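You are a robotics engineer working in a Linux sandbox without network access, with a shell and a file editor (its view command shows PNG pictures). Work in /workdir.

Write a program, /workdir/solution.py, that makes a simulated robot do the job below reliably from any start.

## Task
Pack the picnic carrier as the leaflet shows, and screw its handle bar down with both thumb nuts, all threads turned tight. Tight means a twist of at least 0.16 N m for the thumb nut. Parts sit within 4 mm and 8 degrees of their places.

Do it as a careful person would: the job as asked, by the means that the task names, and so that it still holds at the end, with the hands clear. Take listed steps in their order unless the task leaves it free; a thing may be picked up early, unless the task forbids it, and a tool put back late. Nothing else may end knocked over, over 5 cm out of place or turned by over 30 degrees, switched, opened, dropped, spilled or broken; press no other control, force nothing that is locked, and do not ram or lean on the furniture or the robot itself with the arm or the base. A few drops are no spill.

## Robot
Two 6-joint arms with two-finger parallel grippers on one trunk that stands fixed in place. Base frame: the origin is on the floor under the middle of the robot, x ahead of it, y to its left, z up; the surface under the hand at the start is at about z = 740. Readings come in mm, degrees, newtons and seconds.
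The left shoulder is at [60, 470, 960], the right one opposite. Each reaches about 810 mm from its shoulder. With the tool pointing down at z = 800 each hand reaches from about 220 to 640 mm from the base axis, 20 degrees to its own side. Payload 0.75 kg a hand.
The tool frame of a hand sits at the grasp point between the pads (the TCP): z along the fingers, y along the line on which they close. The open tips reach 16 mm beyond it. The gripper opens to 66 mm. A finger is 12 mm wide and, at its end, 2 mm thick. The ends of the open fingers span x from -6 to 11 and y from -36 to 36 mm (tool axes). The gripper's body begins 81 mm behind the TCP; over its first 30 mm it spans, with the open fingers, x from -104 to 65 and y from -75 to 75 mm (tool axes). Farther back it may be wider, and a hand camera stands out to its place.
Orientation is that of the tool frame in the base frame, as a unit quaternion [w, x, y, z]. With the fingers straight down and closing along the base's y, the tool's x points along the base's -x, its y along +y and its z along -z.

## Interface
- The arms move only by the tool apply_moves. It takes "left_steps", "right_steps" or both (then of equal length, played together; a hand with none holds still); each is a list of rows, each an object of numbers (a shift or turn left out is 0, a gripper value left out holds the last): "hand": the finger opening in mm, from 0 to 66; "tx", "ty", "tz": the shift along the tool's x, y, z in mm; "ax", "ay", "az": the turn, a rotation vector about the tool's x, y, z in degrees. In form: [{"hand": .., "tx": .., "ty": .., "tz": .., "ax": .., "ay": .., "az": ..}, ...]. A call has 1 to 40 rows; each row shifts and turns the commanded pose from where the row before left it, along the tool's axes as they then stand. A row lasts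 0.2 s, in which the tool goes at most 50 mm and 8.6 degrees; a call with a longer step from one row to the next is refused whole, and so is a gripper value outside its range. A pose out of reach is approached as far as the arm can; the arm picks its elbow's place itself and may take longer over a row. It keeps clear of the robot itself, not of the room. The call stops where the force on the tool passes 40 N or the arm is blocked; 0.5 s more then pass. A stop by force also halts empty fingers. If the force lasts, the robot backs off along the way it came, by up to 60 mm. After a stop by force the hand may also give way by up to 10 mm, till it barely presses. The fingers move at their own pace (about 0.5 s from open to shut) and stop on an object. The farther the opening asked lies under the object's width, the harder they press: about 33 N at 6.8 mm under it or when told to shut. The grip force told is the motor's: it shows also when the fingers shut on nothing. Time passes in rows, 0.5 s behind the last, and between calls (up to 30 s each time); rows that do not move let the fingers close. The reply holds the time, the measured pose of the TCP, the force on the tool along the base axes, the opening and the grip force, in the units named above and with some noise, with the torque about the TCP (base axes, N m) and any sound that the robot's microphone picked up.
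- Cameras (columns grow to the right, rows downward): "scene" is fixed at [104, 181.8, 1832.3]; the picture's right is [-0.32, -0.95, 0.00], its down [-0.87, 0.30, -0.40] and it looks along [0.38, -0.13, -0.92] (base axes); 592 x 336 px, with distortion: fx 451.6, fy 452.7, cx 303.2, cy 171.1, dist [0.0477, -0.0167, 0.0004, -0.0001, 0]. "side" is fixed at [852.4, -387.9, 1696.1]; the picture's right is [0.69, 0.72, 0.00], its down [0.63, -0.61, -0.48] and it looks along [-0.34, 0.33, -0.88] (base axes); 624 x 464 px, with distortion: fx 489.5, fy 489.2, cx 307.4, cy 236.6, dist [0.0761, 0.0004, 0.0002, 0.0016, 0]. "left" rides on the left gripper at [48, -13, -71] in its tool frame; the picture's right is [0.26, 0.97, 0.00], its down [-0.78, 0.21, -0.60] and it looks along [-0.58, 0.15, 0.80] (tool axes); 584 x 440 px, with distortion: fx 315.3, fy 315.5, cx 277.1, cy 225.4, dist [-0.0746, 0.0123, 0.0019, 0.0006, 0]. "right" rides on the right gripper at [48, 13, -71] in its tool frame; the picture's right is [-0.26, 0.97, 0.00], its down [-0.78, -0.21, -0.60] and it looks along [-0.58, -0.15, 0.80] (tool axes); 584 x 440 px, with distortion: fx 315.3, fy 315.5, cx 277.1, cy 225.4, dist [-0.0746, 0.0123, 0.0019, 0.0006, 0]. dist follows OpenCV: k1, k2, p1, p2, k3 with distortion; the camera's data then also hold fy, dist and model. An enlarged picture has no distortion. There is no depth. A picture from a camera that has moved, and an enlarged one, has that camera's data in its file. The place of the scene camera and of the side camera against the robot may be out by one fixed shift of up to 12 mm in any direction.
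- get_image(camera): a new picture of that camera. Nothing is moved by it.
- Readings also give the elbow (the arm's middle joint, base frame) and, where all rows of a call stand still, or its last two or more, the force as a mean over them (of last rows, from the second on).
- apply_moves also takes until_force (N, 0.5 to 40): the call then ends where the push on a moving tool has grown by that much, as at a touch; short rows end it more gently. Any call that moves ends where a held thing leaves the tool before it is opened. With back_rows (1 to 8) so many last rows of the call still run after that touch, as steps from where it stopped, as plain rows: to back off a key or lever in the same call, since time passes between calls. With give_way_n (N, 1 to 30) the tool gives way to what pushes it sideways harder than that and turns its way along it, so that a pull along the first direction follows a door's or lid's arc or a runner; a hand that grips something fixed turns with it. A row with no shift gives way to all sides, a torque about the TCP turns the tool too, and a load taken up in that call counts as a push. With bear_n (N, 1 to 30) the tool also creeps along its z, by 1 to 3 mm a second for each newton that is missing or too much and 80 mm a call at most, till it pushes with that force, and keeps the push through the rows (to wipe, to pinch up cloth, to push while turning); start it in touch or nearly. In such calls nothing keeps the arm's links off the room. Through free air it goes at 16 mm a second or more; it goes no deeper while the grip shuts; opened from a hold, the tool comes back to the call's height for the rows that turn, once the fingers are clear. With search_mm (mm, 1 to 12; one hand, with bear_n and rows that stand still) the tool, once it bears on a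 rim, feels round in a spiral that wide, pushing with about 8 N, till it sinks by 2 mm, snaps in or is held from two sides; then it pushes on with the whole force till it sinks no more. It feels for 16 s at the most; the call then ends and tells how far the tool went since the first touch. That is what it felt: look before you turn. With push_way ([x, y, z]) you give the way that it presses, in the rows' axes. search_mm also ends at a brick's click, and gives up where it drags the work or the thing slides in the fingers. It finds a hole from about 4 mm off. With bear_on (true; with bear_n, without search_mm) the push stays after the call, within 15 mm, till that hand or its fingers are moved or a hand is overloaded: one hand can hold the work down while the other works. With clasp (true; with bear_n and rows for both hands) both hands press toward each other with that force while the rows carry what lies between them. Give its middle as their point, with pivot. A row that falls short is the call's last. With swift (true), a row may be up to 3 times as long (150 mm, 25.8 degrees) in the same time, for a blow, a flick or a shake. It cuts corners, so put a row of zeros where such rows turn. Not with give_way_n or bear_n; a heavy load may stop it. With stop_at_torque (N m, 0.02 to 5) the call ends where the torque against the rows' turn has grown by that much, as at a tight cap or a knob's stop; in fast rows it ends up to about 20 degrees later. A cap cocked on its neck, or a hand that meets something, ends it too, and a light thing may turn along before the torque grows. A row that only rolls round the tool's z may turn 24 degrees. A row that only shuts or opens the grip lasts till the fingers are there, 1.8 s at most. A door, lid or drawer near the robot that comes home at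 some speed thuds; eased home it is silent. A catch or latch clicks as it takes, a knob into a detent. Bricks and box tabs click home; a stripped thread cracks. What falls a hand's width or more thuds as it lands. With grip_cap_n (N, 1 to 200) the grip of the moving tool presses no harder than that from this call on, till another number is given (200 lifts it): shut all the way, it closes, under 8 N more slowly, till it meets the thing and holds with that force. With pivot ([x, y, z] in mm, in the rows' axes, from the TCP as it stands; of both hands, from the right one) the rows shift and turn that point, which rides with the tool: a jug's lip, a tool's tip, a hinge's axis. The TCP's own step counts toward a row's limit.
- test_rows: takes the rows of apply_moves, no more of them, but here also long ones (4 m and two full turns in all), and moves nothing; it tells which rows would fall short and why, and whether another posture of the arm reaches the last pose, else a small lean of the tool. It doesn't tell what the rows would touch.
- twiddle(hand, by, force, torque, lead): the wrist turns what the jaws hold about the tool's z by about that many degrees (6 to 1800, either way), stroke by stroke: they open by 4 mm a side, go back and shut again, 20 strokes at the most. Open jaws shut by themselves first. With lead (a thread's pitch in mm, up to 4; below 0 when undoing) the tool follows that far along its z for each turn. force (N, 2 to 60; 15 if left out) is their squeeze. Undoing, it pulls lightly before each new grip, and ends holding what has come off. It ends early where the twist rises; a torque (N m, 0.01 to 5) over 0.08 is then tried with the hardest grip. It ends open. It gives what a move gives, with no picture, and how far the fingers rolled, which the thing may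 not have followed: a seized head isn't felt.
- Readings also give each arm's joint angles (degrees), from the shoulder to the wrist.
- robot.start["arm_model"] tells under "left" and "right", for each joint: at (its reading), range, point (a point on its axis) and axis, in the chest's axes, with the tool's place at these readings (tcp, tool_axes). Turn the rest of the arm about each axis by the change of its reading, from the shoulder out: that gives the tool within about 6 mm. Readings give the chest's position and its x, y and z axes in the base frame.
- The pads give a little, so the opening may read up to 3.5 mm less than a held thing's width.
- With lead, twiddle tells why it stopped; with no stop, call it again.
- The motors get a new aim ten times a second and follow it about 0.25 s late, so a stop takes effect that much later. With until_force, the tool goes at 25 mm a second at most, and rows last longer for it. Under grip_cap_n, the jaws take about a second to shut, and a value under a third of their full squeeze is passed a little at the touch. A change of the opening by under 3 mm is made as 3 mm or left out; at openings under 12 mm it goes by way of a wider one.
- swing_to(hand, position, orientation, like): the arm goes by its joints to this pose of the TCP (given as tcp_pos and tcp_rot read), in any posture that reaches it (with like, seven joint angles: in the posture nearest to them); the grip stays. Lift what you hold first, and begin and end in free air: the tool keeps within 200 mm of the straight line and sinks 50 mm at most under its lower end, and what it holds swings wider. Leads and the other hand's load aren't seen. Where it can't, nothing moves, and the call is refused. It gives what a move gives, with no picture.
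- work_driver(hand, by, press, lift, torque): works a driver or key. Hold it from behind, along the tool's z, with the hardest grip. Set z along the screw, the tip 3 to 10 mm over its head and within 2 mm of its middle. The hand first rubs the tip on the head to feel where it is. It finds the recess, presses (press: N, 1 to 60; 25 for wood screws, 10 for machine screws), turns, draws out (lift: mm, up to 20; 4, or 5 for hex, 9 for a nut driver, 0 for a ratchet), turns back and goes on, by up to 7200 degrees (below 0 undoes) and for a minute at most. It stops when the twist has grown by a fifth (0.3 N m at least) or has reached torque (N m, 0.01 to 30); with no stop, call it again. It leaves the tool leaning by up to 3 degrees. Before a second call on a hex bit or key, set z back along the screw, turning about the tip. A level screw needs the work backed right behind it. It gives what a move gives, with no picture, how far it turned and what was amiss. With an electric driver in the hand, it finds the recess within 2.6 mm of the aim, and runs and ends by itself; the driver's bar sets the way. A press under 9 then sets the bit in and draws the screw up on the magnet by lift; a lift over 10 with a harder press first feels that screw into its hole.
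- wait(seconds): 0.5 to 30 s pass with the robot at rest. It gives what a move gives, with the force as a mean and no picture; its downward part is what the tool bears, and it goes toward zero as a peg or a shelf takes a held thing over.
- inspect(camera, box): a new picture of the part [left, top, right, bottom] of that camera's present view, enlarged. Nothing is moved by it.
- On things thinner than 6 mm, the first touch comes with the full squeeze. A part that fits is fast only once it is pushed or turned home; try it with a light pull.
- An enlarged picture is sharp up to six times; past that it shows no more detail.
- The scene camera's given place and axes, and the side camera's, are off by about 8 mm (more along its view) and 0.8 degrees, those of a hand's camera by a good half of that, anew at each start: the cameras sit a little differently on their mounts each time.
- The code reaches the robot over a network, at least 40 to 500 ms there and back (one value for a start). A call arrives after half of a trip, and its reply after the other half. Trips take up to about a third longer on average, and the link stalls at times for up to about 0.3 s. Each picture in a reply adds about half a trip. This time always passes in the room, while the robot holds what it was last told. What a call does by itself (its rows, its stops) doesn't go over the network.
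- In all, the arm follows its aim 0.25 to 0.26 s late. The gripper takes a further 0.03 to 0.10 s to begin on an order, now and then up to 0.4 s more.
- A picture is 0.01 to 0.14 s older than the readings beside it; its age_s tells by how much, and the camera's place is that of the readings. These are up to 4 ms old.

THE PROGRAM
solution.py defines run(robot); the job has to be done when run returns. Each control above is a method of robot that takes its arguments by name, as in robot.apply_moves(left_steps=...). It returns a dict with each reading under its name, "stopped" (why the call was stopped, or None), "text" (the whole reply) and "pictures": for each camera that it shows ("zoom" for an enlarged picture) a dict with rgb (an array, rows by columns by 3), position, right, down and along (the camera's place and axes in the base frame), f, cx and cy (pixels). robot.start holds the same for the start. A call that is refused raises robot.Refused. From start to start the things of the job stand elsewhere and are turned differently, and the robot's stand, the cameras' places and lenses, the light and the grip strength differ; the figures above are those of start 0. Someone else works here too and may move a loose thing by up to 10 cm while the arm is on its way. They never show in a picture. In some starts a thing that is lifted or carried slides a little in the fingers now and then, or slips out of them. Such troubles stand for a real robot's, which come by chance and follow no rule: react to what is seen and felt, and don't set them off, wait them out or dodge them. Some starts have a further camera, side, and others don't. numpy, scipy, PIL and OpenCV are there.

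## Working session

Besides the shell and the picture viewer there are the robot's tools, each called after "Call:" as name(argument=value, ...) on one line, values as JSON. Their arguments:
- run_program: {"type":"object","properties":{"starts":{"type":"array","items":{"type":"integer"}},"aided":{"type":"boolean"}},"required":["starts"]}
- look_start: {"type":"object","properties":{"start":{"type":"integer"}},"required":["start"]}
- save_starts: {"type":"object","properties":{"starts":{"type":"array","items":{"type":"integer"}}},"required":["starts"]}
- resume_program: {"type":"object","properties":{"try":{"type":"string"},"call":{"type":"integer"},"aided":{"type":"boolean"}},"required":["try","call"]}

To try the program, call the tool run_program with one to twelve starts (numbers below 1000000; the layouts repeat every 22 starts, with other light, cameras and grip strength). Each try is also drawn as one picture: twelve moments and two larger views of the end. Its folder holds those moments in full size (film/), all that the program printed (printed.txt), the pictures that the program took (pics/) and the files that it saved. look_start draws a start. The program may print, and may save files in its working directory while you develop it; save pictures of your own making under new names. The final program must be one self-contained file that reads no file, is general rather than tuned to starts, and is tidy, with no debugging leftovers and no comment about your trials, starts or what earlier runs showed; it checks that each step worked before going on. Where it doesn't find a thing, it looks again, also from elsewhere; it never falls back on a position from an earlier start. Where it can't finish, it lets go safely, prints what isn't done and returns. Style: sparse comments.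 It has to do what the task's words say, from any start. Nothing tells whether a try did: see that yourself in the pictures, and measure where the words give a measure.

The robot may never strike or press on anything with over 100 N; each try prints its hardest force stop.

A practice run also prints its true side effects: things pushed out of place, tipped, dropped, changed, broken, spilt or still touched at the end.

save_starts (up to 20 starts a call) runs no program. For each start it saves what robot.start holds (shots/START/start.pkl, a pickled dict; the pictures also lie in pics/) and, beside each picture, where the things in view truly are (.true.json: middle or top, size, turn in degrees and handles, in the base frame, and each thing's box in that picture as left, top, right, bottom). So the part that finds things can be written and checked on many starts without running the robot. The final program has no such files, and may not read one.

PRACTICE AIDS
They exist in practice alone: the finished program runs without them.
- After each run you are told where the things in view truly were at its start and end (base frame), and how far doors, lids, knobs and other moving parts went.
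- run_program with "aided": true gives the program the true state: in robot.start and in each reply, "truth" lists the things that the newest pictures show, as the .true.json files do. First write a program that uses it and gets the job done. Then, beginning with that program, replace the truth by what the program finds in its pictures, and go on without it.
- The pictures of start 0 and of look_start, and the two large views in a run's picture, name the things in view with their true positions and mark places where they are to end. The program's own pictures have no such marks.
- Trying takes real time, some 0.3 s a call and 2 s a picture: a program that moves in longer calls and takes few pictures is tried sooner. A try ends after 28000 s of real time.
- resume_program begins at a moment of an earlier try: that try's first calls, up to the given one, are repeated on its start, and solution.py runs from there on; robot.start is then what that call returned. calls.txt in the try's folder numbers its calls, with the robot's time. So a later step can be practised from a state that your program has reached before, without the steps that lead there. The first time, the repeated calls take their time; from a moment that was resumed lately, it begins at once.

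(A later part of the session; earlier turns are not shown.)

```bash
cd /workdir; cat src/d_arm.py
```

```text
def spin(axis, a):
    """Rotation matrices about a coordinate axis for an array of angles."""
    c, s = np.cos(np.radians(a)), np.sin(np.radians(a))
    R = np.zeros(np.shape(a) + (3, 3))
    i, j = (axis + 1) % 3, (axis + 2) % 3
    R[..., axis, axis], R[..., i, i], R[..., j, j], R[..., j, i], R[..., i, j] = 1, c, c, s, -s
    return R


class Chain:
    """Kinematics of one arm: bearing, shoulder, elbow, forearm roll, wrist pitch, tool roll."""
    LOW = np.array([-170, -88, 22, -100, 4, -146.0])
    HIGH = np.array([170, 78, 160, 100, 123, 146.0])

    def __init__(self, model, chest):
        p = np.array(model['point'], float)
        self.shoulder = p[1] + np.round(chest)
        self.upper, self.fore, self.hand = norm(p[3] - p[1]), norm(p[5] - p[3]), norm(model['tcp'] - p[5])

    def reaches(self, q):
        return ((q >= self.LOW) & (q <= self.HIGH)).all(-1)

    def links(self, q):
        """The poses of the forearm, at the elbow, and of the tool."""
        base = spin(2, q[..., 0])
        F, T = np.zeros((2,) + q.shape[:-1] + (4, 4)) + np.eye(4)
        F[..., :3, :3] = base @ spin(1, q[..., 1] + q[..., 2])
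        F[..., :3, 3] = self.shoulder + self.upper * (base @ spin(1, q[..., 1]))[..., 2]
        T[..., :3, :3] = F[..., :3, :3] @ spin(2, q[..., 3]) @ spin(1, q[..., 4]) @ spin(2, q[..., 5])
        T[..., :3, 3] = F[..., :3, 3] + self.fore * F[..., :3, 2] + self.hand * T[..., :3, 2]
        return F, T

    def fk(self, q):
        return self.links(q)[1]

    def ik(self, T):
        d = T[..., :3, 3] - self.hand * T[..., :3, 2] - self.shoulder
        a, b, c = self.upper, self.fore, norm(d, axis=-1)
        bearing = np.degrees(np.arctan2(d[..., 1], d[..., 0]))
        bend = np.arccos(np.clip((c * c - a * a - b * b) / (2 * a * b), -1, 0.96))
        lean = np.degrees(np.arccos(d[..., 2] / c) - np.arctan2(b * np.sin(bend), a + b * np.cos(bend)))
        bend = np.degrees(bend)
        R = np.swapaxes(spin(2, bearing) @ spin(1, lean + bend), -1, -2) @ T[..., :3, :3]
        wrist = np.degrees([np.arctan2(R[..., 1, 2], R[..., 0, 2]), np.arccos(np.clip(R[..., 2, 2], -1, 1)),
                            np.arctan2(R[..., 2, 1], -R[..., 2, 0])])
        return np.stack([bearing, lean, bend, *wrist], -1)

    def sag(self, q):
        F, T = self.links(q)
        e, w, t = (np.hypot(*(p - self.shoulder)[:2]) for p in (F[:3, 3], put(F, Z * self.fore), T[:3, 3]))
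        e *= np.sign(q[1])
        return np.array([0, 1.42e-3 * 0.85 * (e + w + 0.47 * t), 1.67e-3 * (0.85 * w + 0.4 * t - 1.25 * e), 0, 0, 0])


class Trouble(Exception):
    pass


def between(A, B, s):
    return nudged(A, s * offset(B, A))


class Arm(Chain):
    """One arm. Poses are true ones: the joints' zero errors, sag and slack are made up for here."""
    SLACK = np.array([0.28, 0.68, 0.35, 0.05, 0.05, 0.35])

    def __init__(self, robot, side):
        start = robot.start
        super().__init__(start['arm_model'][side], start['chest position'])
        self.robot, self.side = robot, side
        self.base, self.zero, self.bias, self.lean = np.eye(4), np.zeros(6), np.zeros(6), np.zeros(6)
        self.note(start)
        self.told_eye = inv(self.read) @ View(start['pictures'][side]).told
        self.eye, self.aim, self.load = self.told_eye, None, None

    def note(self, reply):
        w, x, y, z = reply[self.side + '_tcp_rot']
        self.read = pose(reply[self.side + '_tcp_pos'], Rotation.from_quat([x, y, z, w]).as_matrix())
        self.gap, self.squeeze = reply[self.side + '_finger_gap'], reply[self.side + '_finger_force']
        self.reply = reply

    def tool(self, q):
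        return self.base @ self.fk(q + self.zero)

    def joints(self, T):
        return self.ik(inv(self.base) @ T) - self.zero

    @property
    def q(self):
        return self.ik(self.read)

    @property
    def T(self):
        return self.tool(self.q)

    def look(self, box=None):
        view = photograph(self.robot, self.side, box)
        self.read = view.told @ inv(self.told_eye)
        view.joints, view.gap = self.q, self.gap
        return self.hang(view)

    def hang(self, view):
        """Give a view of this hand's camera its pose, by the present calibration."""
        view.tool = self.tool(view.joints)
        view.T, view.bodies = view.tool @ self.eye, [(finger_shape(view.gap), view.tool, 1.0)]
        return view

    def command(self, q):
        return self.fk(q - self.sag(q) + self.bias + self.lean * self.SLACK)

    def swing(self, q):
        """Go by the joints. This also tells where the robot's own aim stands."""
        self.lean = np.sign(q - self.q) * (np.abs(q - self.q) > 0.5)
        aim = self.command(q)
        x, y, z, w = Rotation.from_matrix(aim[:3, :3]).as_quat().tolist()
        self.note(self.robot.swing_to(hand=self.side, position=aim[:3, 3].tolist(), orientation=[w, x, y, z]))
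        self.aim = aim

    def play(self, aims, gap=None, **options):
        rows = []
        for aim in aims:
            step = offset(aim, self.aim)
            parts, start = int(max(norm(step[:3]) / 48, norm(step[3:]) / 8.3)) + 1, self.aim
            for k in range(1, parts + 1):
                D, self.aim = inv(self.aim) @ between(start, aim, k / parts), between(start, aim, k / parts)
                rows.append(dict(zip(('tx', 'ty', 'tz', 'ax', 'ay', 'az'), np.r_[D[:3, 3], turn_of(D[:3, :3])].tolist())))
        if gap is not None:
            rows[0]['hand'] = float(gap)
        for k in range(0, len(rows), 40):
            self.note(self.robot.apply_moves(**{self.side + '_steps': rows[k:k + 40]}, **options))
            if self.reply['stopped']:
                self.lean = np.zeros(6)
                self.aim = self.command(self.q)
                return False
        return True

    def follow(self, path, gap=None, learn=True, **options):
        """Run through joint positions, one a row."""
        aims, last = [], self.q
        for q in path:
            moving = np.abs(q - last) > 0.04
            self.lean, last = np.where(moving, np.sign(q - last), self.lean), np.where(moving, q, last)
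            aims.append(self.command(q))
        done = self.play(aims, gap, **options)
        if done and learn:
            self.bias += 0.5 * np.clip(path[-1] - self.q, -1, 1)
        return done

    def line(self, T, speed=100.0, start=None):
        """Joint positions along a straight line, with gentle ends."""
        start = self.T if start is None else start
        step = offset(T, start)
        n = int(np.ceil(7.5 * max(norm(step[:3]), 3 * norm(step[3:]), 0.01) / speed))
        s = np.arange(1, n + 1) / n
        return self.joints(np.array([nudged(start, step * k * k * (3 - 2 * k)) for k in s]))

    def move(self, T, speed=100.0, **options):
        return self.follow(self.line(T, speed), **options)

    def settle(self, T, within=0.6, point=(0, 0, 0), tries=5):
        """Correct until a point of the tool is where the pose T would have it."""
        for _ in range(tries):
            miss = put(T, point) - put(self.T, point)
            if norm(miss * [1, 1, 0.5]) < within and norm(offset(T, self.T)[3:]) < 0.6:
                return True
            if not self.follow([self.joints(T)]):
                break
        return False

    def fingers(self, gap, **options):
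        return self.play([self.aim] * 2, gap, **options)
```

```bash
cd /workdir; cat src/e_calib.py src/f_plan.py
```

```text
MOUNT_DOUBT = np.array([4, 4, 4, 0.45, 0.45, 0.45])
ARM_DOUBT = np.array([1.5, 1.5, 1.5, 3, 3, 3, 2, 2, 1, 0.3, 0.3, 0.1])


def looking(arm, eyes, target, spot=(0, -0.3, 1)):
    """Tool poses whose camera stands at one of the eyes and has the target at spot, a direction in the picture's axes."""
    rolls = spin(2, np.arange(0, 360, 20.0)) @ spin(1, 180.0)
    eyes, R = np.repeat(eyes, len(rolls), 0), np.tile(rolls, (len(eyes), 1, 1))
    have, want = R @ unit(arm.eye[:3, :3] @ spot), unit(target - eyes)
    T = np.tile(np.eye(4), (len(R), 1, 1))
    T[:, :3, :3] = turn(unit(np.cross(have, want)) * np.degrees(np.arccos((have * want).sum(1, keepdims=True).clip(-1, 1)))) @ R
    T[:, :3, 3] = eyes - T[:, :3, :3] @ arm.eye[:3, 3]
    return T


def find_mount(arm, views):
    """Where the camera sits on the hand, from the fingers' outlines. Returns the fit."""
    sights = []
    for view in views:
        alone = copy.copy(view)
        alone.T, alone.bodies = arm.told_eye, []
        sights.append((alone, Tips(view.gap)))
    right, down, along = arm.told_eye[:3, :3].T
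    starts = [start for view, shape in sights[:3] for depth in (-6, 0, 6)
              for start in slide(view, shape, pose(along * depth), 13, np.array([right, down]))]
    fits = [Fit(sights, start, MOUNT_DOUBT, np.eye(4), (16, 12, 8, 5, 3, 2, 2))
            for _, start in sorted(starts, key=lambda s: -s[0])[:3]]
    return max(fits, key=lambda fit: fit.score)


class Calibration:
    """Joint zeros and camera mounts that make all sightings of things on the table agree."""

    def __init__(self, arms):
        self.arms, self.sights, self.places = arms, [], {}
        self.mounts = {arm: (np.eye(4), np.diag(1 / MOUNT_DOUBT ** 2)) for arm in arms}
        self.x = np.zeros((len(arms), 18))

    def set_mount(self, arm, fit):
        floor = np.diag(np.square([0.2, 0.2, 0.2, 0.05, 0.05, 0.05]))
        self.mounts[arm] = fit.T, np.linalg.inv(np.linalg.inv(fit.information + np.diag(1 / MOUNT_DOUBT ** 2)) + floor)
        self.apply()

    def add(self, arm, view, fit, key):
        floor = np.diag(np.square([0.5, 0.5, 0.5, 0.12, 0.12, 0.12]))
        weight = np.linalg.inv(np.linalg.inv(fit.information + 1e-3 * np.eye(6)) + floor)
        self.sights.append((arm, view.joints, inv(view.T) @ fit.T, weight, key))
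        self.places.setdefault(key, level((*fit.T[:2, 3], TABLE), yaw_of(fit.T)))

    def errors(self, arm, x):
        """Joint zeros, the arm's foot and the camera's mount."""
        return (x[:6].copy(), nudged(pose(arm.shoulder), x[6:12]) @ pose(-arm.shoulder),
                inv(nudged(self.mounts[arm][0], x[12:])) @ arm.told_eye)

    def apply(self):
        for arm, x in zip(self.arms, self.x):
            arm.zero, arm.base, arm.eye = self.errors(arm, x)

    def solve(self):
        keys, n = list(self.places), self.x.size
        for _ in range(3):
            H, g = np.eye(n + 3 * len(keys)) * 1e-6, np.zeros(n + 3 * len(keys))
            for i, (arm, x) in enumerate(zip(self.arms, self.x)):
                own = slice(18 * i, 18 * i + 18)
                H[own, own] = block_diag(np.diag(1 / ARM_DOUBT ** 2), self.mounts[arm][1])
                g[own] = -H[own, own] @ x
                zeros, bases, eyes = map(np.array, zip(*(self.errors(arm, x + d) for d in 1e-3 * np.eye(19, 18, -1))))
                for _, q, seen, weight, key in (s for s in self.sights if s[0] is arm):
                    miss = offset(bases @ arm.fk(q + zeros) @ eyes @ seen, self.places[key])
                    J = np.c_[(miss[1:] - miss[0]).T * 1e3, -np.eye(6)[:, [0, 1, 5]]]
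                    weight = weight / (1 + miss[0] @ weight @ miss[0] / 25)
                    at = np.r_[np.arange(18) + 18 * i, np.arange(3) + n + 3 * keys.index(key)]
                    H[np.ix_(at, at)] += J.T @ weight @ J
                    g[at] -= J.T @ weight @ miss[0]
            step = np.linalg.solve(H, g)
            self.x += step[:n].reshape(self.x.shape)
            for key, (dx, dy, da) in zip(keys, step[n:].reshape(-1, 3)):
                self.places[key] = nudged(self.places[key], np.array([dx, dy, 0, 0, 0, da]))
        self.apply()


HAND = [box(-31, 25, -75, 75, -104, -65), box(25, 67, -25, 25, -92, -66), box(-105, -25, -27, 27, -140, -84),
        box(-30, 30, -30, 30, -230, -104)]
FOREARM = box(-35, 35, -35, 35, 0, 330)


class Thing:
    def __init__(self, name, kind, T=None):
        self.name, self.kind, self.shape, self.T = name, kind, SHAPES[kind], T
        self.hull, self.crown_of, self.packed = Block(self.shape.corners), None, False

    @property
    def crown(self):
        """Points all over what shows from above."""
        if self.crown_of is None or np.abs(self.crown_of - self.T).max() > 0.01:
            corners, back = put(self.T, self.shape.corners), inv(self.T)
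            low, high = corners.min(0), corners.max(0)
            step = 6 if (high - low).max() < 300 else 15
            sky = np.mgrid[low[0]:high[0]:step, low[1]:high[1]:step, high[2] + 1:high[2] + 2].reshape(3, -1).T
            drop = self.shape.hit(put(back, sky), np.tile(-back[:3, 2], (len(sky), 1)), 0)
            edges = put(self.T, self.shape.edges(put(back, self.T[:3, 3] + 1e4 * Z), step / 2)[0])
            points = np.vstack([edges, sky[drop < 1e4] - drop[drop < 1e4, None] * Z])
            points = points[np.argsort(-points[:, 2])]
            self.crown_points = points[np.unique(np.round(points[:, :2] / 3), axis=0, return_index=True)[1]]
            self.crown_of = self.T.copy()
        return self.crown_points


def rise_over(blocks, T, points, margin):
    """How far the blocks at T have to rise to pass over the points."""
    rise, back = 0.0, inv(T)
    for block in blocks:
        corners = put(T, block.corners)
        low, high = corners.min(0) - margin, corners.max(0) + margin
        near = points[(points > low).all(1) & (points[:, 0] < high[0]) & (points[:, 1] < high[1])]
        if len(near):
            enter, leave = block.span(put(back, near), -back[None, :3, 2], margin)
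            rise = max(rise, leave[enter < leave].max(initial=0))
    return rise


def rise_of(arm, q, gap, points, margin, load=None):
    F, T = (arm.base @ link for link in arm.links(q + arm.zero))
    rise = max(rise_over(finger_shape(round(gap)).solids, T, points, margin), rise_over(HAND, T, points, margin + 3),
               rise_over([FOREARM], F, points, margin + 10))
    return rise if load is None else max(rise, rise_over([load[0].hull], T @ load[1], points, margin))


def strain(q):
    """How awkward a posture is."""
    return (np.maximum(45 - q[..., 2], 0) / 12) ** 2 + (q[..., 3] / 45) ** 2 + (np.maximum(np.abs(q[..., 5]) - 100, 0) / 30) ** 2 \
        + (np.maximum(q[..., 4] - 110, 0) / 10) ** 2 + (np.maximum(30 - q[..., 4], 0) / 10) ** 2


class Grip:
    """A way to hold a thing: G is the tool's pose in the thing's axes. Grips of one family differ by a symmetry."""
    PAD = np.array([3.0, 0, 10])

    def __init__(self, family, point, bearing, tilt, width, opening, cost=0.0, pad=PAD):
        R = spin(2, bearing - 90.0) @ spin(1, 180.0 + tilt)
        self.G = pose(point - R @ pad, R)
        self.family, self.width, self.opening = (family, tilt), width, opening
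        self.cost = cost + (tilt / 14) ** 2


TILTS = (0, 10, -10, 20, -20, 30, -30, 42, -42)


def grips_on(kind):
    def around(step, point, width, opening, family=0, cost=0.0):
        return [Grip((family, flip), spin(2, float(a)) @ point, a + flip, tilt, width, opening, cost)
                for a in range(0, 360, step) for flip in ((0, 180) if np.any(point[:2]) else (0,)) for tilt in TILTS]

    if kind == 'tier':
        return around(90, (52.55, 0, 30), 4.8, 26)
    if kind == 'divider':
        return around(90, (0, 22, 22), 3.9, 20)
    if kind == 'lid':
        return [Grip(a % 90, (0, 0, 20), a, tilt, 23, 46) for a in range(0, 360, 15) for tilt in TILTS]
    if kind == 'bar':
        return [Grip(0, (0, 0, 41), a, tilt, 10.8, 34) for a in (90, 270) for tilt in TILTS]
    height, width = {'shaker': (66, 28), 'flask': (103, 25), 'cup': (14, 40), 'nut': (9.5, 27)}[kind]
    return around(15, (0, 0, height), width, min(width + 20, 66))


def grip_cost(arm, grip, T, points, opening=None, ceiling=np.inf):
    """The cost of reaching down to the grip on a thing at T, among the points."""
    tool = T @ grip.G
    q = arm.joints(tool)
    cost = strain(q)
    if not arm.reaches(q) or cost >= ceiling or min(put(tool, b.corners)[:, 2].min() for b in HAND) < TABLE + 6:
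        return np.inf
    for margin, extra in ((10, 0), (6, 0.7), (3, 2.5), (1.5, 6)):
        if not rise_of(arm, q, opening or grip.opening, points, margin):
            return cost + extra
    return np.inf


def route(arm, goal, points, gap, load=None, margin=18.0):
    """Joint positions that lead up, over all the points and down to the joint position goal."""
    start, ends = arm.q, [arm.T, arm.tool(goal)]
    n = int(np.abs(goal - start).max() / 4 + norm((ends[1] - ends[0])[:2, 3]) / 25) + 2
    across = arm.tool(np.linspace(start, goal, n))
    across[:, 2, 3] = height = max(T[2, 3] for T in ends)
    for _ in range(4):
        rise = max(rise_of(arm, q, gap, points, margin, load) for q in arm.joints(across))
        if rise < 2:
            break
        across[:, 2, 3] = height = height + rise
    legs = [np.linspace(a, b, int(abs(a[2, 3] - b[2, 3]) / 10) + 2) for a, b in ((ends[0], across[0]), (across[-1], ends[1]))]
    return arm.joints(np.concatenate([legs[0], across, legs[1]]))


def timed(arm, path, speed):
    """The path cut into rows, with gentle ends."""
    T = arm.tool(path)
    length = np.maximum(norm(np.diff(T[:, :3, 3], axis=0), axis=1), (np.abs(np.diff(path, axis=0)) * [6, 6, 6, 6, 6, 4]).max(1))
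    along = np.r_[0, np.cumsum(length + 1e-6)]
    pace = np.ones(max(int(np.ceil(along[-1] / (0.2 * speed))), 1))
    pace = np.convolve(pace, [1, 2, 1])
    stops = np.cumsum(pace) / pace.sum() * along[-1]
    return np.array([np.interp(stops, along, joint) for joint in path.T]).T
```

```bash
cd /workdir; cat dev/tools.py dev/labx.py dev/rec.py dev/off.py dev/z1.py dev/mkstate.py
```

```text
import time
def truth_pose(t): return level([*t['centre'][:2],TABLE],t['yaw'])
def overlay(view,items,k=1):
    im=cv2.resize(view.rgb[...,::-1].astype(np.uint8),None,fx=k,fy=k,interpolation=cv2.INTER_CUBIC)
    for n,(shape,T) in enumerate(items):
        P=view.outline(shape,T)[0]
        for u in view.pixels(put(T,P)): cv2.circle(im,tuple(((u+.5)*k*16-8).astype(int)),8,[(255,255,0),(255,0,255),(0,255,0)][n%3],-1,cv2.LINE_AA,4)
    return im
NSHOT=[0]
def shot(name,view,items=(),k=1):
    NSHOT[0]+=1; cv2.imwrite(f'o{NSHOT[0]:03d}_{name}.jpg',overlay(view,items,k),[1,92])
def park(a):
    s=np.sign(a.shoulder[1]); a.swing(a.ik(pose([170,s*250,1130],spin(2,-s*63.)@spin(1,180.))))
def viewpoints(arm,F,n):
    target=F[:3,3]+30*Z; cands=[]
    for x in range(250,560,75):
        for y in range(-300,301,75):
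            for z in (1070,1130):
                eye=np.array([x,F[1,3]+y,z])
                if norm(eye-target)>400: continue
                for T in looking(arm,eye[None],target):
                    q=arm.ik(T)
                    if arm.reaches(q) and q[2]>30 and abs(q[3])<45 and T[2,2]<-.8 and T[2,3]>985 and T[0,3]<560: cands.append(q)
    Js=[]
    for q in cands:
        T=arm.fk(q); M=inv(T)@F
        Js.append(np.c_[offset(arm.fk(q+1e-3*np.eye(6))@M,F).T*1e3,np.array([offset(T@nudged(np.eye(4),1e-3*e)@M,F) for e in np.eye(6)]).T*1e3,np.eye(6)[:,[0,1,5]]]/np.array([.6,.6,.8,.15,.15,.15])[:,None])
    Js=np.array(Js); G=np.swapaxes(Js,1,2)@Js; H=np.diag(1/np.r_[ARM_DOUBT[:6],[.6]*3,[.4]*3,50,50,20]**2); out=[]
    for _ in range(n):
        k=np.argmax(np.linalg.slogdet(H+G)[1]); H=H+G[k]; out.append(cands[k])
    return sorted(out,key=lambda q:q[5])
def calibrate(robot,F,n=7):
    arms=[Arm(robot,h) for h in('left','right')]; cal=Calibration(arms); S=SHAPES['frame']
    for a in arms: park(a)
    for a in arms:
        views=[]
        for k,q in enumerate(viewpoints(a,F,n)):
            a.swing(q); a.fingers((66,30,50)[k%3]); views.append(a.look())
        park(a)
        fit=find_mount(a,views); cal.set_mount(a,fit); print(a.side,'mount',round(fit.score,2),offset(a.eye,a.told_eye))
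        for again in (0,1):
            old=list(cal.sights)
            for k,v in enumerate(views):
                a.hang(v)
                G=cal.places.get('frame',F)
                if again: fit=Fit([(v,S)],G,(20,20,20,5,5,5),None,(6,4,3,2,2,2))
                else: fit=locate(v,S,G,40 if k==0 else 20,(20,20,20,5,5,5),(-5,-2.5,0,2.5,5) if k<2 else (0,),tries=3)
                if again: cal.sights=[s for s in cal.sights if s[1] is not v.joints]
                if fit.score>.4: cal.add(a,v,fit,'frame'); cal.solve()
                elif again: print('bad',k,fit.score); shot('bad',v,[(S,fit.T)])
        print('  zero',cal.x[arms.index(a)][:12],'eye',offset(a.eye,a.told_eye),'frame',offset(cal.places['frame'],F))
    for a in arms: print('  res',np.sqrt(np.mean([offset(a.tool(q)@a.eye@M,cal.places[k])**2 for b,q,M,w,k in cal.sights if b is a],0)))
    return arms,cal
KIND={'carrier frame':'frame','green tier':'tier','white tier':'tier','pink tier':'tier','cross divider':'divider','tier lid':'lid','sake flask':'flask','sake cup':'cup','spice shaker':'shaker','handle bar':'bar','thumb nut':'nut'}
def truth_things(start): return [Thing(t['name'],KIND[t['name']],truth_pose(t)) for t in start['truth'] if t['name'] in KIND]
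ON_TABLE=np.array([15,15,.6,.15,.15,8])
class Lab:
    def __init__(s,robot,n=7):
        s.robot=robot; s.things=truth_things(robot.start); s.frame=s.things[0]
        s.arms,s.cal=calibrate(robot,s.frame.T,n); s.frame.T=s.cal.places['frame']
    def points(s,*but): return np.vstack([t.crown for t in s.things if t not in but])
    def travel(s,a,T,gap=None,speed=200):
        but=[a.load[0]] if a.load else []
        path=route(a,a.joints(T),s.points(*but),max(gap or 0,a.gap),a.load)
        return a.follow(timed(a,path,speed),gap)
    def look(s,a,*but):
        v=a.look()
        if a.load: a.load[0].T=v.tool@a.load[1]
        v.bodies+=[(t.shape,t.T,1.0) for t in s.things if t not in but and norm(t.T[:2,3]-v.tool[:2,3])<250]
        return v
    def plan(s,t,target,arms=None,fam=None):
        best=(np.inf,); P=s.points(t); grips=[g for g in grips_on(t.kind) if fam is None or fam(g)]
        for a in arms or s.arms:
            for f in sorted({g.family for g in grips},key=lambda f:abs(f[1])):
                gs=[g for g in grips if g.family==f]
                if gs[0].cost>=best[0]: continue
                c1,g1=min(((grip_cost(a,g,t.T,P),g) for g in gs),key=lambda c:c[0])
                if c1+g1.cost>=best[0]: continue
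                c2,g2=min(((grip_cost(a,g,target,P,g.width+8),g) for g in gs),key=lambda c:c[0]) if target is not None else (0,g1)
                if c1+c2+g1.cost<best[0]: best=(c1+c2+g1.cost,a,g1,g2)
        return best
    def pick(s,a,t,g,cap=200):
        tool=t.T@g.G; s.travel(a,tool@pose((15,0,-85)),66)
        tr=[truth_pose(x) for x in s.robot.get_image(camera=a.side).get('truth',[]) if x['name']==t.name]
        if tr and min(norm((x-t.T)[:2,3]) for x in tr)>15:
            t.T=min(tr,key=lambda x:norm((x-t.T)[:2,3])); print('MOVED',t.name); return False
        v=s.look(a,t); fit=locate(v,t.shape,t.T,15,ON_TABLE,(0,) if not t.shape.period else (-2,0,2)); print(t.name,'seen',round(fit.score,2),offset(fit.T,t.T),fit.spread)
        shot('see',v,[(t.shape,fit.T)])
        t.T=level((*fit.T[:2,3],TABLE),yaw_of(fit.T) if t.shape.period else yaw_of(t.T)); tool=t.T@g.G
        a.move(shifted(tool,30*Z),gap=g.opening); a.move(tool,50); a.settle(tool,1.0,tries=3)
        a.fingers(0,grip_cap_n=cap); a.fingers(0); H=inv(a.T)@t.T
        print('  grip',a.gap,a.squeeze,offset(a.T,tool),a.reply['stopped'])
        a.load=(t,H); s.held(a,'shut'); a.move(shifted(a.T,25*Z),50); s.held(a,'lift'); return True
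    def held(s,a,tag):
        t,H=a.load; v=s.look(a,t); T0=v.tool@H
        C=np.diag(np.square([.7,.7,.5,1,1,1])); L=np.eye(6); L[:3,3:]=np.cross(np.eye(3),T0[:3,3]-put(v.tool,Grip.PAD)).T*np.pi/180
        fit=Fit([(v,t.shape)],T0,L@C@L.T,None,(16,12,8,6,4,3,2,2,2)); d=offset(inv(v.tool)@fit.T,H)
        print('  ',tag,'held',round(fit.score,2),d,'spread',fit.spread,'gap',a.gap,'tilt',round(tilt_of(fit.T),1),'z',round(fit.T[2,3]-TABLE,1)); shot(tag,v,[(t.shape,fit.T)])
        a.load=(t,inv(v.tool)@fit.T); t.T=fit.T; return v

    def carrier(s): return Group([(s.frame.shape,np.eye(4))]+[(t.shape,t.seat) for t in s.things if t.packed])
    def see_frame(s,v,*but):
        v.bodies=[b for b in v.bodies if not any(b[0] is t.shape and b[1] is t.T for t in s.things if t.packed or t is s.frame)]
        fit=Fit([(v,s.carrier())],s.frame.T,np.array([2,2,.8,.2,.2,1]),None,(10,8,6,4,3,2,2)); print('     frame',round(fit.score,2),offset(fit.T,s.frame.T),fit.spread)
        s.frame.T=fit.T
        for t in s.things:
            if t.packed: t.T=fit.T@t.seat
    def both(s,a,tag):
        t=a.load[0]; v=s.held(a,tag); v.bodies.append((t.shape,t.T,1.5)); s.see_frame(v); shot('fr',v,[(s.carrier(),s.frame.T)])
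    def place(s,a,t,seat,depth,g2,release=True):
        tool=s.frame.T@seat@g2.G; a.load=(t,a.load[1])
        guess=tool@a.load[1]
        def goal(up):
            S=s.frame.T@seat; yaw=wrap(yaw_of(guess)-yaw_of(S),t.shape.period) if t.shape.period else 0
            yaw=yaw_of(guess)-yaw_of(S)-yaw
            return S@level(Z*up,yaw)@inv(a.load[1])
        s.travel(a,goal(depth+15)); s.both(a,'hover')
        a.move(goal(depth+3),40); a.settle(goal(depth+3),.7,a.load[1][:3,3]); s.both(a,'low')
        ok=a.settle(goal(depth+3),.6,a.load[1][:3,3]); print('   aligned',ok,offset(a.T@a.load[1],goal(0)@a.load[1]))
        for z in (max(depth-4,0),-3):
            a.move(goal(z),15,learn=False); print('   down',z,offset(a.T@a.load[1],goal(0)@a.load[1]),a.reply[a.side+'_ft_force'],a.reply['stopped'])
        s.both(a,'down'); print('   rel',offset(inv(s.frame.T)@t.T,seat))
        if not release: return
        a.move(a.T,15,learn=False); a.fingers(g2.width+8); t.T=a.T@a.load[1]; a.load=None
        a.move(shifted(a.T,60*Z),60); a.fingers(66); v=s.look(a,t); v.bodies.append((t.shape,t.T,1.5)); s.see_frame(v); v=s.look(a,t)
        fit=Fit([(v,t.shape)],t.T,np.array([3,3,5,3,3,3]),None,(16,12,8,6,4,3,2,2)); t.T=fit.T; t.seat=inv(s.frame.T)@t.T; t.packed=True; d=offset(t.seat,seat); d[5]=wrap(d[5],t.shape.period or 1e-3)
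        print('   RESULT',t.name,round(fit.score,2),d,fit.spread); shot('res',v,[(t.shape,t.T)])
def restore(robot):
    L=Lab.__new__(Lab); L.robot=robot; L.arms=[]
    for d in STATE['arms']:
        a=Arm.__new__(Arm); a.__dict__.update(d); a.robot=robot; a.load=None; L.arms.append(a)
    L.things=[]
    for n,k,T,p,seat in STATE['things']:
        t=Thing(n,k,T); t.packed=p; t.seat=seat; L.things.append(t)
    L.frame=L.things[0]; return L
def home(a): return pose([170,np.sign(a.shoulder[1])*250,1130],spin(2,-np.sign(a.shoulder[1])*63.)@spin(1,180.))
def arm_bodies(a):
    F,T=(a.base@l for l in a.links(a.q+a.zero))
    return [(finger_shape(a.gap),T,1.0),(Shape(HAND),T,2.0),(Shape([FOREARM]),F,5.)]
def arm_points(a):
    out=[put(T,sh.edges(np.array([300.,400,500]),10)[0]) for sh,T,_ in arm_bodies(a)]+[put(T,sh.edges(-np.array([300.,400,500]),10)[0]) for sh,T,_ in arm_bodies(a)]
    return np.vstack(out)
def watch(L,b,a,targets,n):
    bodies=arm_bodies(a)+[(t.shape,t.T,.5) for t in L.things]; points=np.vstack([L.points(),arm_points(a)])
    mid=targets.mean((0,1)); eyes=np.array([mid+r*(spin(2,float(az))@spin(1,-float(el))@X) for r in(230,290,350) for az in range(0,360,15) for el in(25,35,45,55,65)])
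    Ts=looking(b,eyes,mid,(0,-.2,1)); q=b.joints(Ts); ok=b.reaches(q)&(strain(q)<2)&(Ts[:,2,2]<-.6); Ts,q=Ts[ok],q[ok]
    v=copy.copy(L.lens); c=[]; P=targets.reshape(-1,3); cache={}
    for T,qq in zip(Ts,q):
        v.T=T@b.eye; key=tuple(v.T[:3,3].round())
        if key not in cache: cache[key]=v.unhidden(P,bodies)
        seen=cache[key]&v.inside(v.pixels(P),20)
        if seen.mean()<.3: continue
        seen&=v.unhidden(P,[(finger_shape(66),T,3.)])
        D=targets.mean(1)-v.T[:3,3]; w=seen.reshape(len(targets),-1).mean(1)**2*(250/norm(D,axis=1))**2/(1+strain(qq)/4); D=unit(D)
        c.append((w[:,None,None]*(np.eye(3)-D[:,:,None]*D[:,None,:]),qq))
    I=np.array([x[0] for x in c]); H=np.tile(np.eye(3)*.02,(len(targets),1,1)); out=[]; bad=np.zeros(len(c),bool)
    while len(out)<n:
        k=np.argmin(np.einsum('ntii->n',np.linalg.inv(H+I)[...,:2,:2])+1e9*bad); bad[k]=True
        if rise_of(b,c[k][1],66,points,25): continue
        H=H+I[k]; out.append(c[k][1])
    print('watch',len(Ts),len(c),[(b.tool(q)@b.eye)[:3,3].round() for q in out],np.sqrt(np.einsum('tii->ti',np.linalg.inv(H))))
    return out,points
import pickle
np.set_printoptions(precision=2,suppress=True,linewidth=170)
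class Rec:
    def __init__(s,robot): s.r=robot; s.start=robot.start; s.Refused=robot.Refused; s.log=[('start',{},robot.start)]
    def __getattr__(s,name):
        def f(**k):
            r=getattr(s.r,name)(**k); s.log.append((name,k,r)); return r
        return f
    def save(s): pickle.dump(s.log,open('log.pkl','wb'))
import sys,glob,pickle,os
os.environ['OMP_NUM_THREADS']='1'
sys.path[:0]=['/workdir']
exec(''.join(open(f).read() for f in sorted(glob.glob('/workdir/src/[a-y]_*.py')))+open('/workdir/dev/rec.py').read()+open('/workdir/dev/tools.py').read())
from mont import mont
class Replay:
    class Refused(Exception): pass
    def __init__(s,run):
        s.log=pickle.load(open(f'/workdir/runs/{run}/log.pkl','rb')); s.start=s.log[0][2]; s.i=0
    def __getattr__(s,name):
        def f(**k):
            s.i+=1; n,_,r=s.log[s.i]; assert n==name,(s.i,n,name); return r
        return f
def run(robot):
    robot=Rec(robot)
    try:
        arms=[Arm(robot,h) for h in('left','right')]
        for a in arms: park(a)
        v=photograph(robot,'scene'); size=v.size*.37
        for i in range(3):
            for j in range(3):
                c=(v.size-size)*[i/2,j/2]; photograph(robot,'scene',np.r_[c,c+size])
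        if 'side' in robot.start['pictures']: photograph(robot,'side')
    finally: robot.save()
exec(open('/workdir/dev/off.py').read())
os.chdir('/tmp')
robot=Replay('016_start15')
shot=lambda *a,**k:None
import io,contextlib
with contextlib.redirect_stdout(io.StringIO()):
    L=Lab(robot,5)
    for i,p,depth in ((1,(SQUARE,0,14),5),(4,(SQUARE,0,22),38),(2,(SQUARE,0,56),5),(3,(SQUARE,0,98),5),(5,(SQUARE,0,140),4.5),(10,(91,0,12),17.3),(6,(47,-33.06,12),17.3),(8,(47,33.06,12),17.3),(7,(47,-33.06,105),24),(9,(47,33.06,105),24)):
        t=L.things[i]; seat=pose(p); c=L.plan(t,L.frame.T@seat)
        if c[0]==np.inf: continue
        a,g,g2=c[1:]
        while not L.pick(a,t,g,15 if t.kind=='cup' else 200): a,g,g2=L.plan(t,L.frame.T@seat,[a])[1:]
        L.place(a,t,seat,depth,g2)
        L.travel(a,pose([170,np.sign(a.shoulder[1])*250,1130],spin(2,-np.sign(a.shoulder[1])*63.)@spin(1,180.)))
print(robot.i)
st=dict(arms=[{k:v for k,v in a.__dict__.items() if k not in('robot','reply')} for a in L.arms],things=[(t.name,t.kind,t.T,t.packed,getattr(t,'seat',None)) for t in L.things])
pickle.dump(st,open('/workdir/dev/st016.pkl','wb'))
for t in L.things: print(t.name,t.T[:3,3],round(yaw_of(t.T),1),t.packed and t.seat[:3,3])
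```

```bash
cd /workdir; cat dev/y4.py dev/y7.py dev/y8.py dev/y9.py; cat lay.py mont.py; ls runs/026_start0 runs/026_start0/pics
```

```text
def run(robot):
    robot=Rec(robot)
    try:
        L=Lab(robot,5)
        for i,p,depth in ((1,(SQUARE,0,14),5),(4,(SQUARE,0,22),38),(2,(SQUARE,0,56),5),(3,(SQUARE,0,98),5),(5,(SQUARE,0,140),4.5),(10,(91,0,12),17.3),(6,(47,-33.06,12),17.3),(8,(47,33.06,12),17.3),(7,(47,-33.06,105),24),(9,(47,33.06,105),24),(11,(0,0,POST_TOP),19.6)):
            t=L.things[i]; seat=pose(p); c=L.plan(t,L.frame.T@seat)
            if c[0]==np.inf: print(t.name,'no plan'); continue
            print(t.name,round(c[0],1),c[1].side,c[2].family); a,g,g2=c[1:]
            while not L.pick(a,t,g,15 if t.kind=='cup' else 200): a,g,g2=L.plan(t,L.frame.T@seat,[a])[1:]
            L.place(a,t,seat,depth,g2)
            L.travel(a,pose([170,np.sign(a.shoulder[1])*250,1130],spin(2,-np.sign(a.shoulder[1])*63.)@spin(1,180.)))
        robot.get_image(camera='side')
    finally: robot.save()
def run(robot):
    robot=Rec(robot)
    try:
        L=restore(robot); b,a=L.arms; t=L.things[11]; a.load=(t,STATE['H']); a.note(robot.start); b.note(robot.start); S=L.frame.shape; F=L.frame.T
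        b.move(shifted(b.T,np.array([0,100,60.]))); park(b); a.note(b.reply); T0=a.T
        a.move(shifted(T0,40*Z),60); a.move(shifted(T0,np.array([-40,-270,40.])),150); t.T=a.T@a.load[1]
        wide=photograph(robot,'scene'); f=locate(wide,L.carrier(),F,35,np.array([20,20,5,1,1,2]),(-1.5,0,1.5)); print(round(f.score,2),offset(f.T,F)); wide.T=F@inv(f.T)@wide.T
        shot('w',wide,[(L.carrier(),F)],2)
        def views():
            vs=[photograph(robot,'scene',wide.box_round(put(F,[s*(POST-20),0,180]+np.r_[np.eye(3),-np.eye(3)]*[70,60,20]))) for s in(1,-1)]
            for v in vs: v.T=wide.T; v.bodies=arm_bodies(a)+[(x.shape,x.T,1.) for x in L.things if x.packed]
            return vs
        vs=views()
        f=Fit([(v,S) for v in vs],F,np.array([3,3,3,.4,.4,.4]),None,(10,8,6,4,3,2,2)); print('frame',round(f.score,2),f.count,offset(f.T,F),f.spread); wide.T=F@inv(f.T)@wide.T
        for v in vs: v.T=wide.T; shot('f',v,[(S,F)])
        holes=lambda B:put(inv(F)@B,[[-POST,0,0],[POST,0,0]]).ravel()-[POST,0,STUD_TOP,-POST,0,STUD_TOP]
        def measure():
            vs=views(); B0=B=a.T@a.load[1]
            f=Fit([(v,t.shape) for v in vs],B,np.array([3,3,1,1,1,1]),B0,(14,10,8,6,4,3,2,2))
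            shot('b',vs[-1],[(t.shape,f.T)]); shot('b',vs[-2],[(t.shape,f.T)])
            return f,holes(B0)
        a.load=(t,inv(T0)@shifted(T0@a.load[1],-3.5*Z))
        goal=lambda d,w=0: F@level(np.array(d,float)+STUD_TOP*Z,180+w)@inv(a.load[1])
        a.move(goal((0,0,40)),150); a.move(goal((0,0,6)),50); f,h=measure(); print(round(f.score,2),h,holes(f.T),f.spread); a.load=(t,inv(a.T)@f.T)
        for dx,dy in((0,0),(0,2),(1.5,0),(-1.5,0),(0,-2)):
            a.move(goal((dx,dy,8)),30); a.move(goal((dx,dy,2)),20); a.settle(goal((dx,dy,2)),.6,a.load[1][:3,3]); 
            print((dx,dy),'hover',holes(a.T@a.load[1]))
            a.move(goal((dx,dy,-4)),15,learn=False); print('    down',holes(a.T@a.load[1]))
            a.follow(a.joints(np.array([goal((dx,dy,-4-k*.4),1.3*np.sin(k*np.pi/5)) for k in range(21)])),learn=False)
            f,h=measure(); print('    ',round(f.score,2),'kin',h,'seen',holes(f.T))
            a.move(goal((0,0,-23)),15,learn=False); print('    bottom',holes(a.T@a.load[1]))
            a.move(shifted(a.T,32*Z),20,learn=False); print('    up',holes(a.T@a.load[1]))
    finally: robot.save()
def run(robot):
    robot=Rec(robot)
    try:
        L=restore(robot); b,a=L.arms; t=L.things[11]; a.note(robot.start); b.note(robot.start); F=L.frame.T; a.lean[:]=0; a.aim=a.command(a.q)
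        a.fingers(24); a.play([shifted(a.aim,60*Z)]); a.swing(a.q)
        t.packed=True; t.seat=pose((0,0,POST_TOP)); t.T=F@t.seat
        t=L.things[13]; P=L.points(t); gs=[Grip(0,(0,0,9.5),float(x),0,27,47,pad=(0,0,10)) for x in range(0,360,15)]
        g=min(gs,key=lambda g:grip_cost(a,g,t.T,P)+abs(a.joints(t.T@g.G)[5])/100)
        L.pick(a,t,g,15)
        seat=pose((POST,0,STUD_TOP)); g2=min(gs,key=lambda g:abs(a.joints(F@seat@g.G)[5]+110)); yaw=yaw_of(F@seat@g2.G@a.load[1])
        goal=lambda up,w=0: level(put(L.frame.T,(POST,0,STUD_TOP+up)),yaw-w)@inv(a.load[1])
        rel=lambda: offset(inv(L.frame.T)@a.T@a.load[1],seat)[:3]
        L.travel(a,goal(40)); L.both(a,'hover'); a.move(goal(30),40); L.both(a,'hover'); a.move(goal(2),30); a.settle(goal(2),.5,a.load[1][:3,3]); print('aligned',rel(),a.q)
        a.move(goal(-5),15,learn=False); print('down',rel()); L.held(a,'down')
        a.follow(a.joints(np.array([goal(-5,w) for w in np.linspace(0,240,31)])),learn=False); print('turned',rel(),a.q,a.reply['text'][-300:]); L.held(a,'turned')
        for k in range(4):
            r=robot.twiddle(hand=a.side,by=1800,force=15,torque=.2,lead=1); a.note(r); print('TW',rel(),a.gap,[l for l in r['text'].split('\n') if not l.startswith(('left','right','chest'))]); L.held(a,'tw')
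            if r['stopped'] or 'tight' in r['text']: break
    finally: robot.save()
def run(robot):
    robot=Rec(robot)
    try:
        L=restore(robot); b,a=L.arms; a.note(robot.start); b.note(robot.start); F=L.frame.T; a.lean[:]=0
        def mv(rows,**k):
            a.note(robot.apply_moves(right_steps=rows,**k)); r=a.reply
            print(put(inv(F),a.T[:3,3]).round(1),round(a.q[5],1),round(r['right_wrist_torque'][2],2),a.gap,a.squeeze,r['stopped'] or '',*[l for l in r['text'].split('\n') if not l.startswith(('left','right','chest','time','stopped'))]); return r['right_wrist_torque'][2]
        mv([{'hand':34}]); mv([{'hand':0},{}],grip_cap_n=200)
        mv([{'az':15}]*9,stop_at_torque=.08)
        for k in range(16): mv([{'az':1}])
        mv([{'az':-2}]); mv([{'hand':36},{'tz':-30},{'tz':-30}])
    finally: robot.save()
import json,pickle,glob,numpy as np,cv2
def things(s):
    T={}
    for f in sorted(glob.glob(f'shots/{s}/pics/000_*.true.json')):
        for t in json.load(open(f))['things']:
            T[(t['name'],tuple(t['centre']))]=t
    return list(T.values())
if __name__=='__main__':
    for s in (0,22,1,23):
        print(s,[(t['name'][:7],t['centre'][:2],t['yaw']) for t in things(s)][:4])
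    print([ (s,list(pickle.load(open(f'shots/{s}/start.pkl','rb'))['pictures'])) for s in list(range(20))+list(range(22,42)) if len(pickle.load(open(f'shots/{s}/start.pkl','rb'))['pictures'])!=4])
    for s in list(range(20))+list(range(22,42)):
        for t in things(s):
            if t['name']=='leaflet': print(s,t)
    ims=[]
    k=0.3
    for s in range(20):
        im=np.full((int(750*k),int(1400*k),3),255,np.uint8)
        P=lambda x,y:(int((700-y)*k),int((900-x)*k))
        for sy in (470,-470):
            cv2.circle(im,P(60,sy),int(590*k),(200,200,0),1); cv2.circle(im,P(60,sy),int(690*k),(220,220,220),1)
        for t in things(s):
            c=np.array(t['centre'][:2]);a=np.radians(t['yaw']);R=np.array([[np.cos(a),-np.sin(a)],[np.sin(a),np.cos(a)]])
            w,h=t['size'][0]/2,t['size'][1]/2
            col={'sake cup':(0,0,255),'thumb nut':(0,180,220),'sake flask':(120,120,120),'spice shaker':(0,120,120),'cross divider':(0,0,160),'green tier':(0,160,0),'pink tier':(200,100,255)}.get(t['name'],(0,0,0))
            if w<25: cv2.circle(im,P(*c),int(w*k),col,-1)
            else: cv2.polylines(im,[np.array([P(*(c+R@[i*w,j*h])) for i,j in((1,1),(1,-1),(-1,-1),(-1,1))])],True,col,1)
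            if t['name']=='carrier frame': cv2.circle(im,P(*(c+R@[50,0])),6,(0,0,255),1)
        cv2.putText(im,str(s),(5,20),0,0.6,(0,0,0),1);cv2.rectangle(im,(0,0),im.shape[1::-1],(0,0,0),1)
        ims.append(im)
    from mont import mont
    mont(ims,'/tmp/m.png',4)
import sys,cv2,numpy as np
def mont(files,out,cols=2,scale=1.0,label=False):
    ims=[cv2.imread(f) if isinstance(f,str) else f for f in files]
    ims=[cv2.resize(i,None,fx=scale,fy=scale,interpolation=cv2.INTER_AREA if scale<1 else cv2.INTER_CUBIC) for i in ims]
    h=max(i.shape[0] for i in ims); w=max(i.shape[1] for i in ims)
    rows=(len(ims)+cols-1)//cols
    o=np.zeros((rows*h,cols*w,3),np.uint8)
    for k,i in enumerate(ims):
        if label and isinstance(files[k],str):
            cv2.putText(i,files[k][-28:],(3,12),0,0.45,(0,255,255),1)
        o[k//cols*h:k//cols*h+i.shape[0],k%cols*w:k%cols*w+i.shape[1]]=i
    cv2.imwrite(out,o)
if __name__=='__main__':
    mont(sys.argv[4:],sys.argv[1],int(sys.argv[2]),float(sys.argv[3]),True)
runs/026_start0:
calls.txt
film
film.png
log.pkl
pics
printed.txt
solution.py

runs/026_start0/pics:
000_left.json
000_left.png
000_right.json
000_right.png
000_scene.json
000_scene.png
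000_side.json
000_side.png
003_scene.json
003_scene.png
004_zoom.json
004_zoom.png
005_zoom.json
005_zoom.png
006_zoom.json
006_zoom.png
007_zoom.json
007_zoom.png
008_zoom.json
008_zoom.png
009_zoom.json
009_zoom.png
010_zoom.json
010_zoom.png
011_zoom.json
011_zoom.png
012_zoom.json
012_zoom.png
013_side.json
013_side.png
```

```bash
cd /workdir; python3 mont.py /tmp/a.png 3 1.0 runs/026_start{0,8,10,12,13,15,22,30,32}/pics/003_scene.png; python3 mont.py /tmp/b.png 3 0.8 runs/026_start0/pics/0{04,07,10,05,08,11,06,09,12}_zoom.png; python3 -c "
import cv2;print(cv2.imread('runs/026_start0/pics/004_zoom.png').shape)"
```

```text
(335, 592, 3)
```

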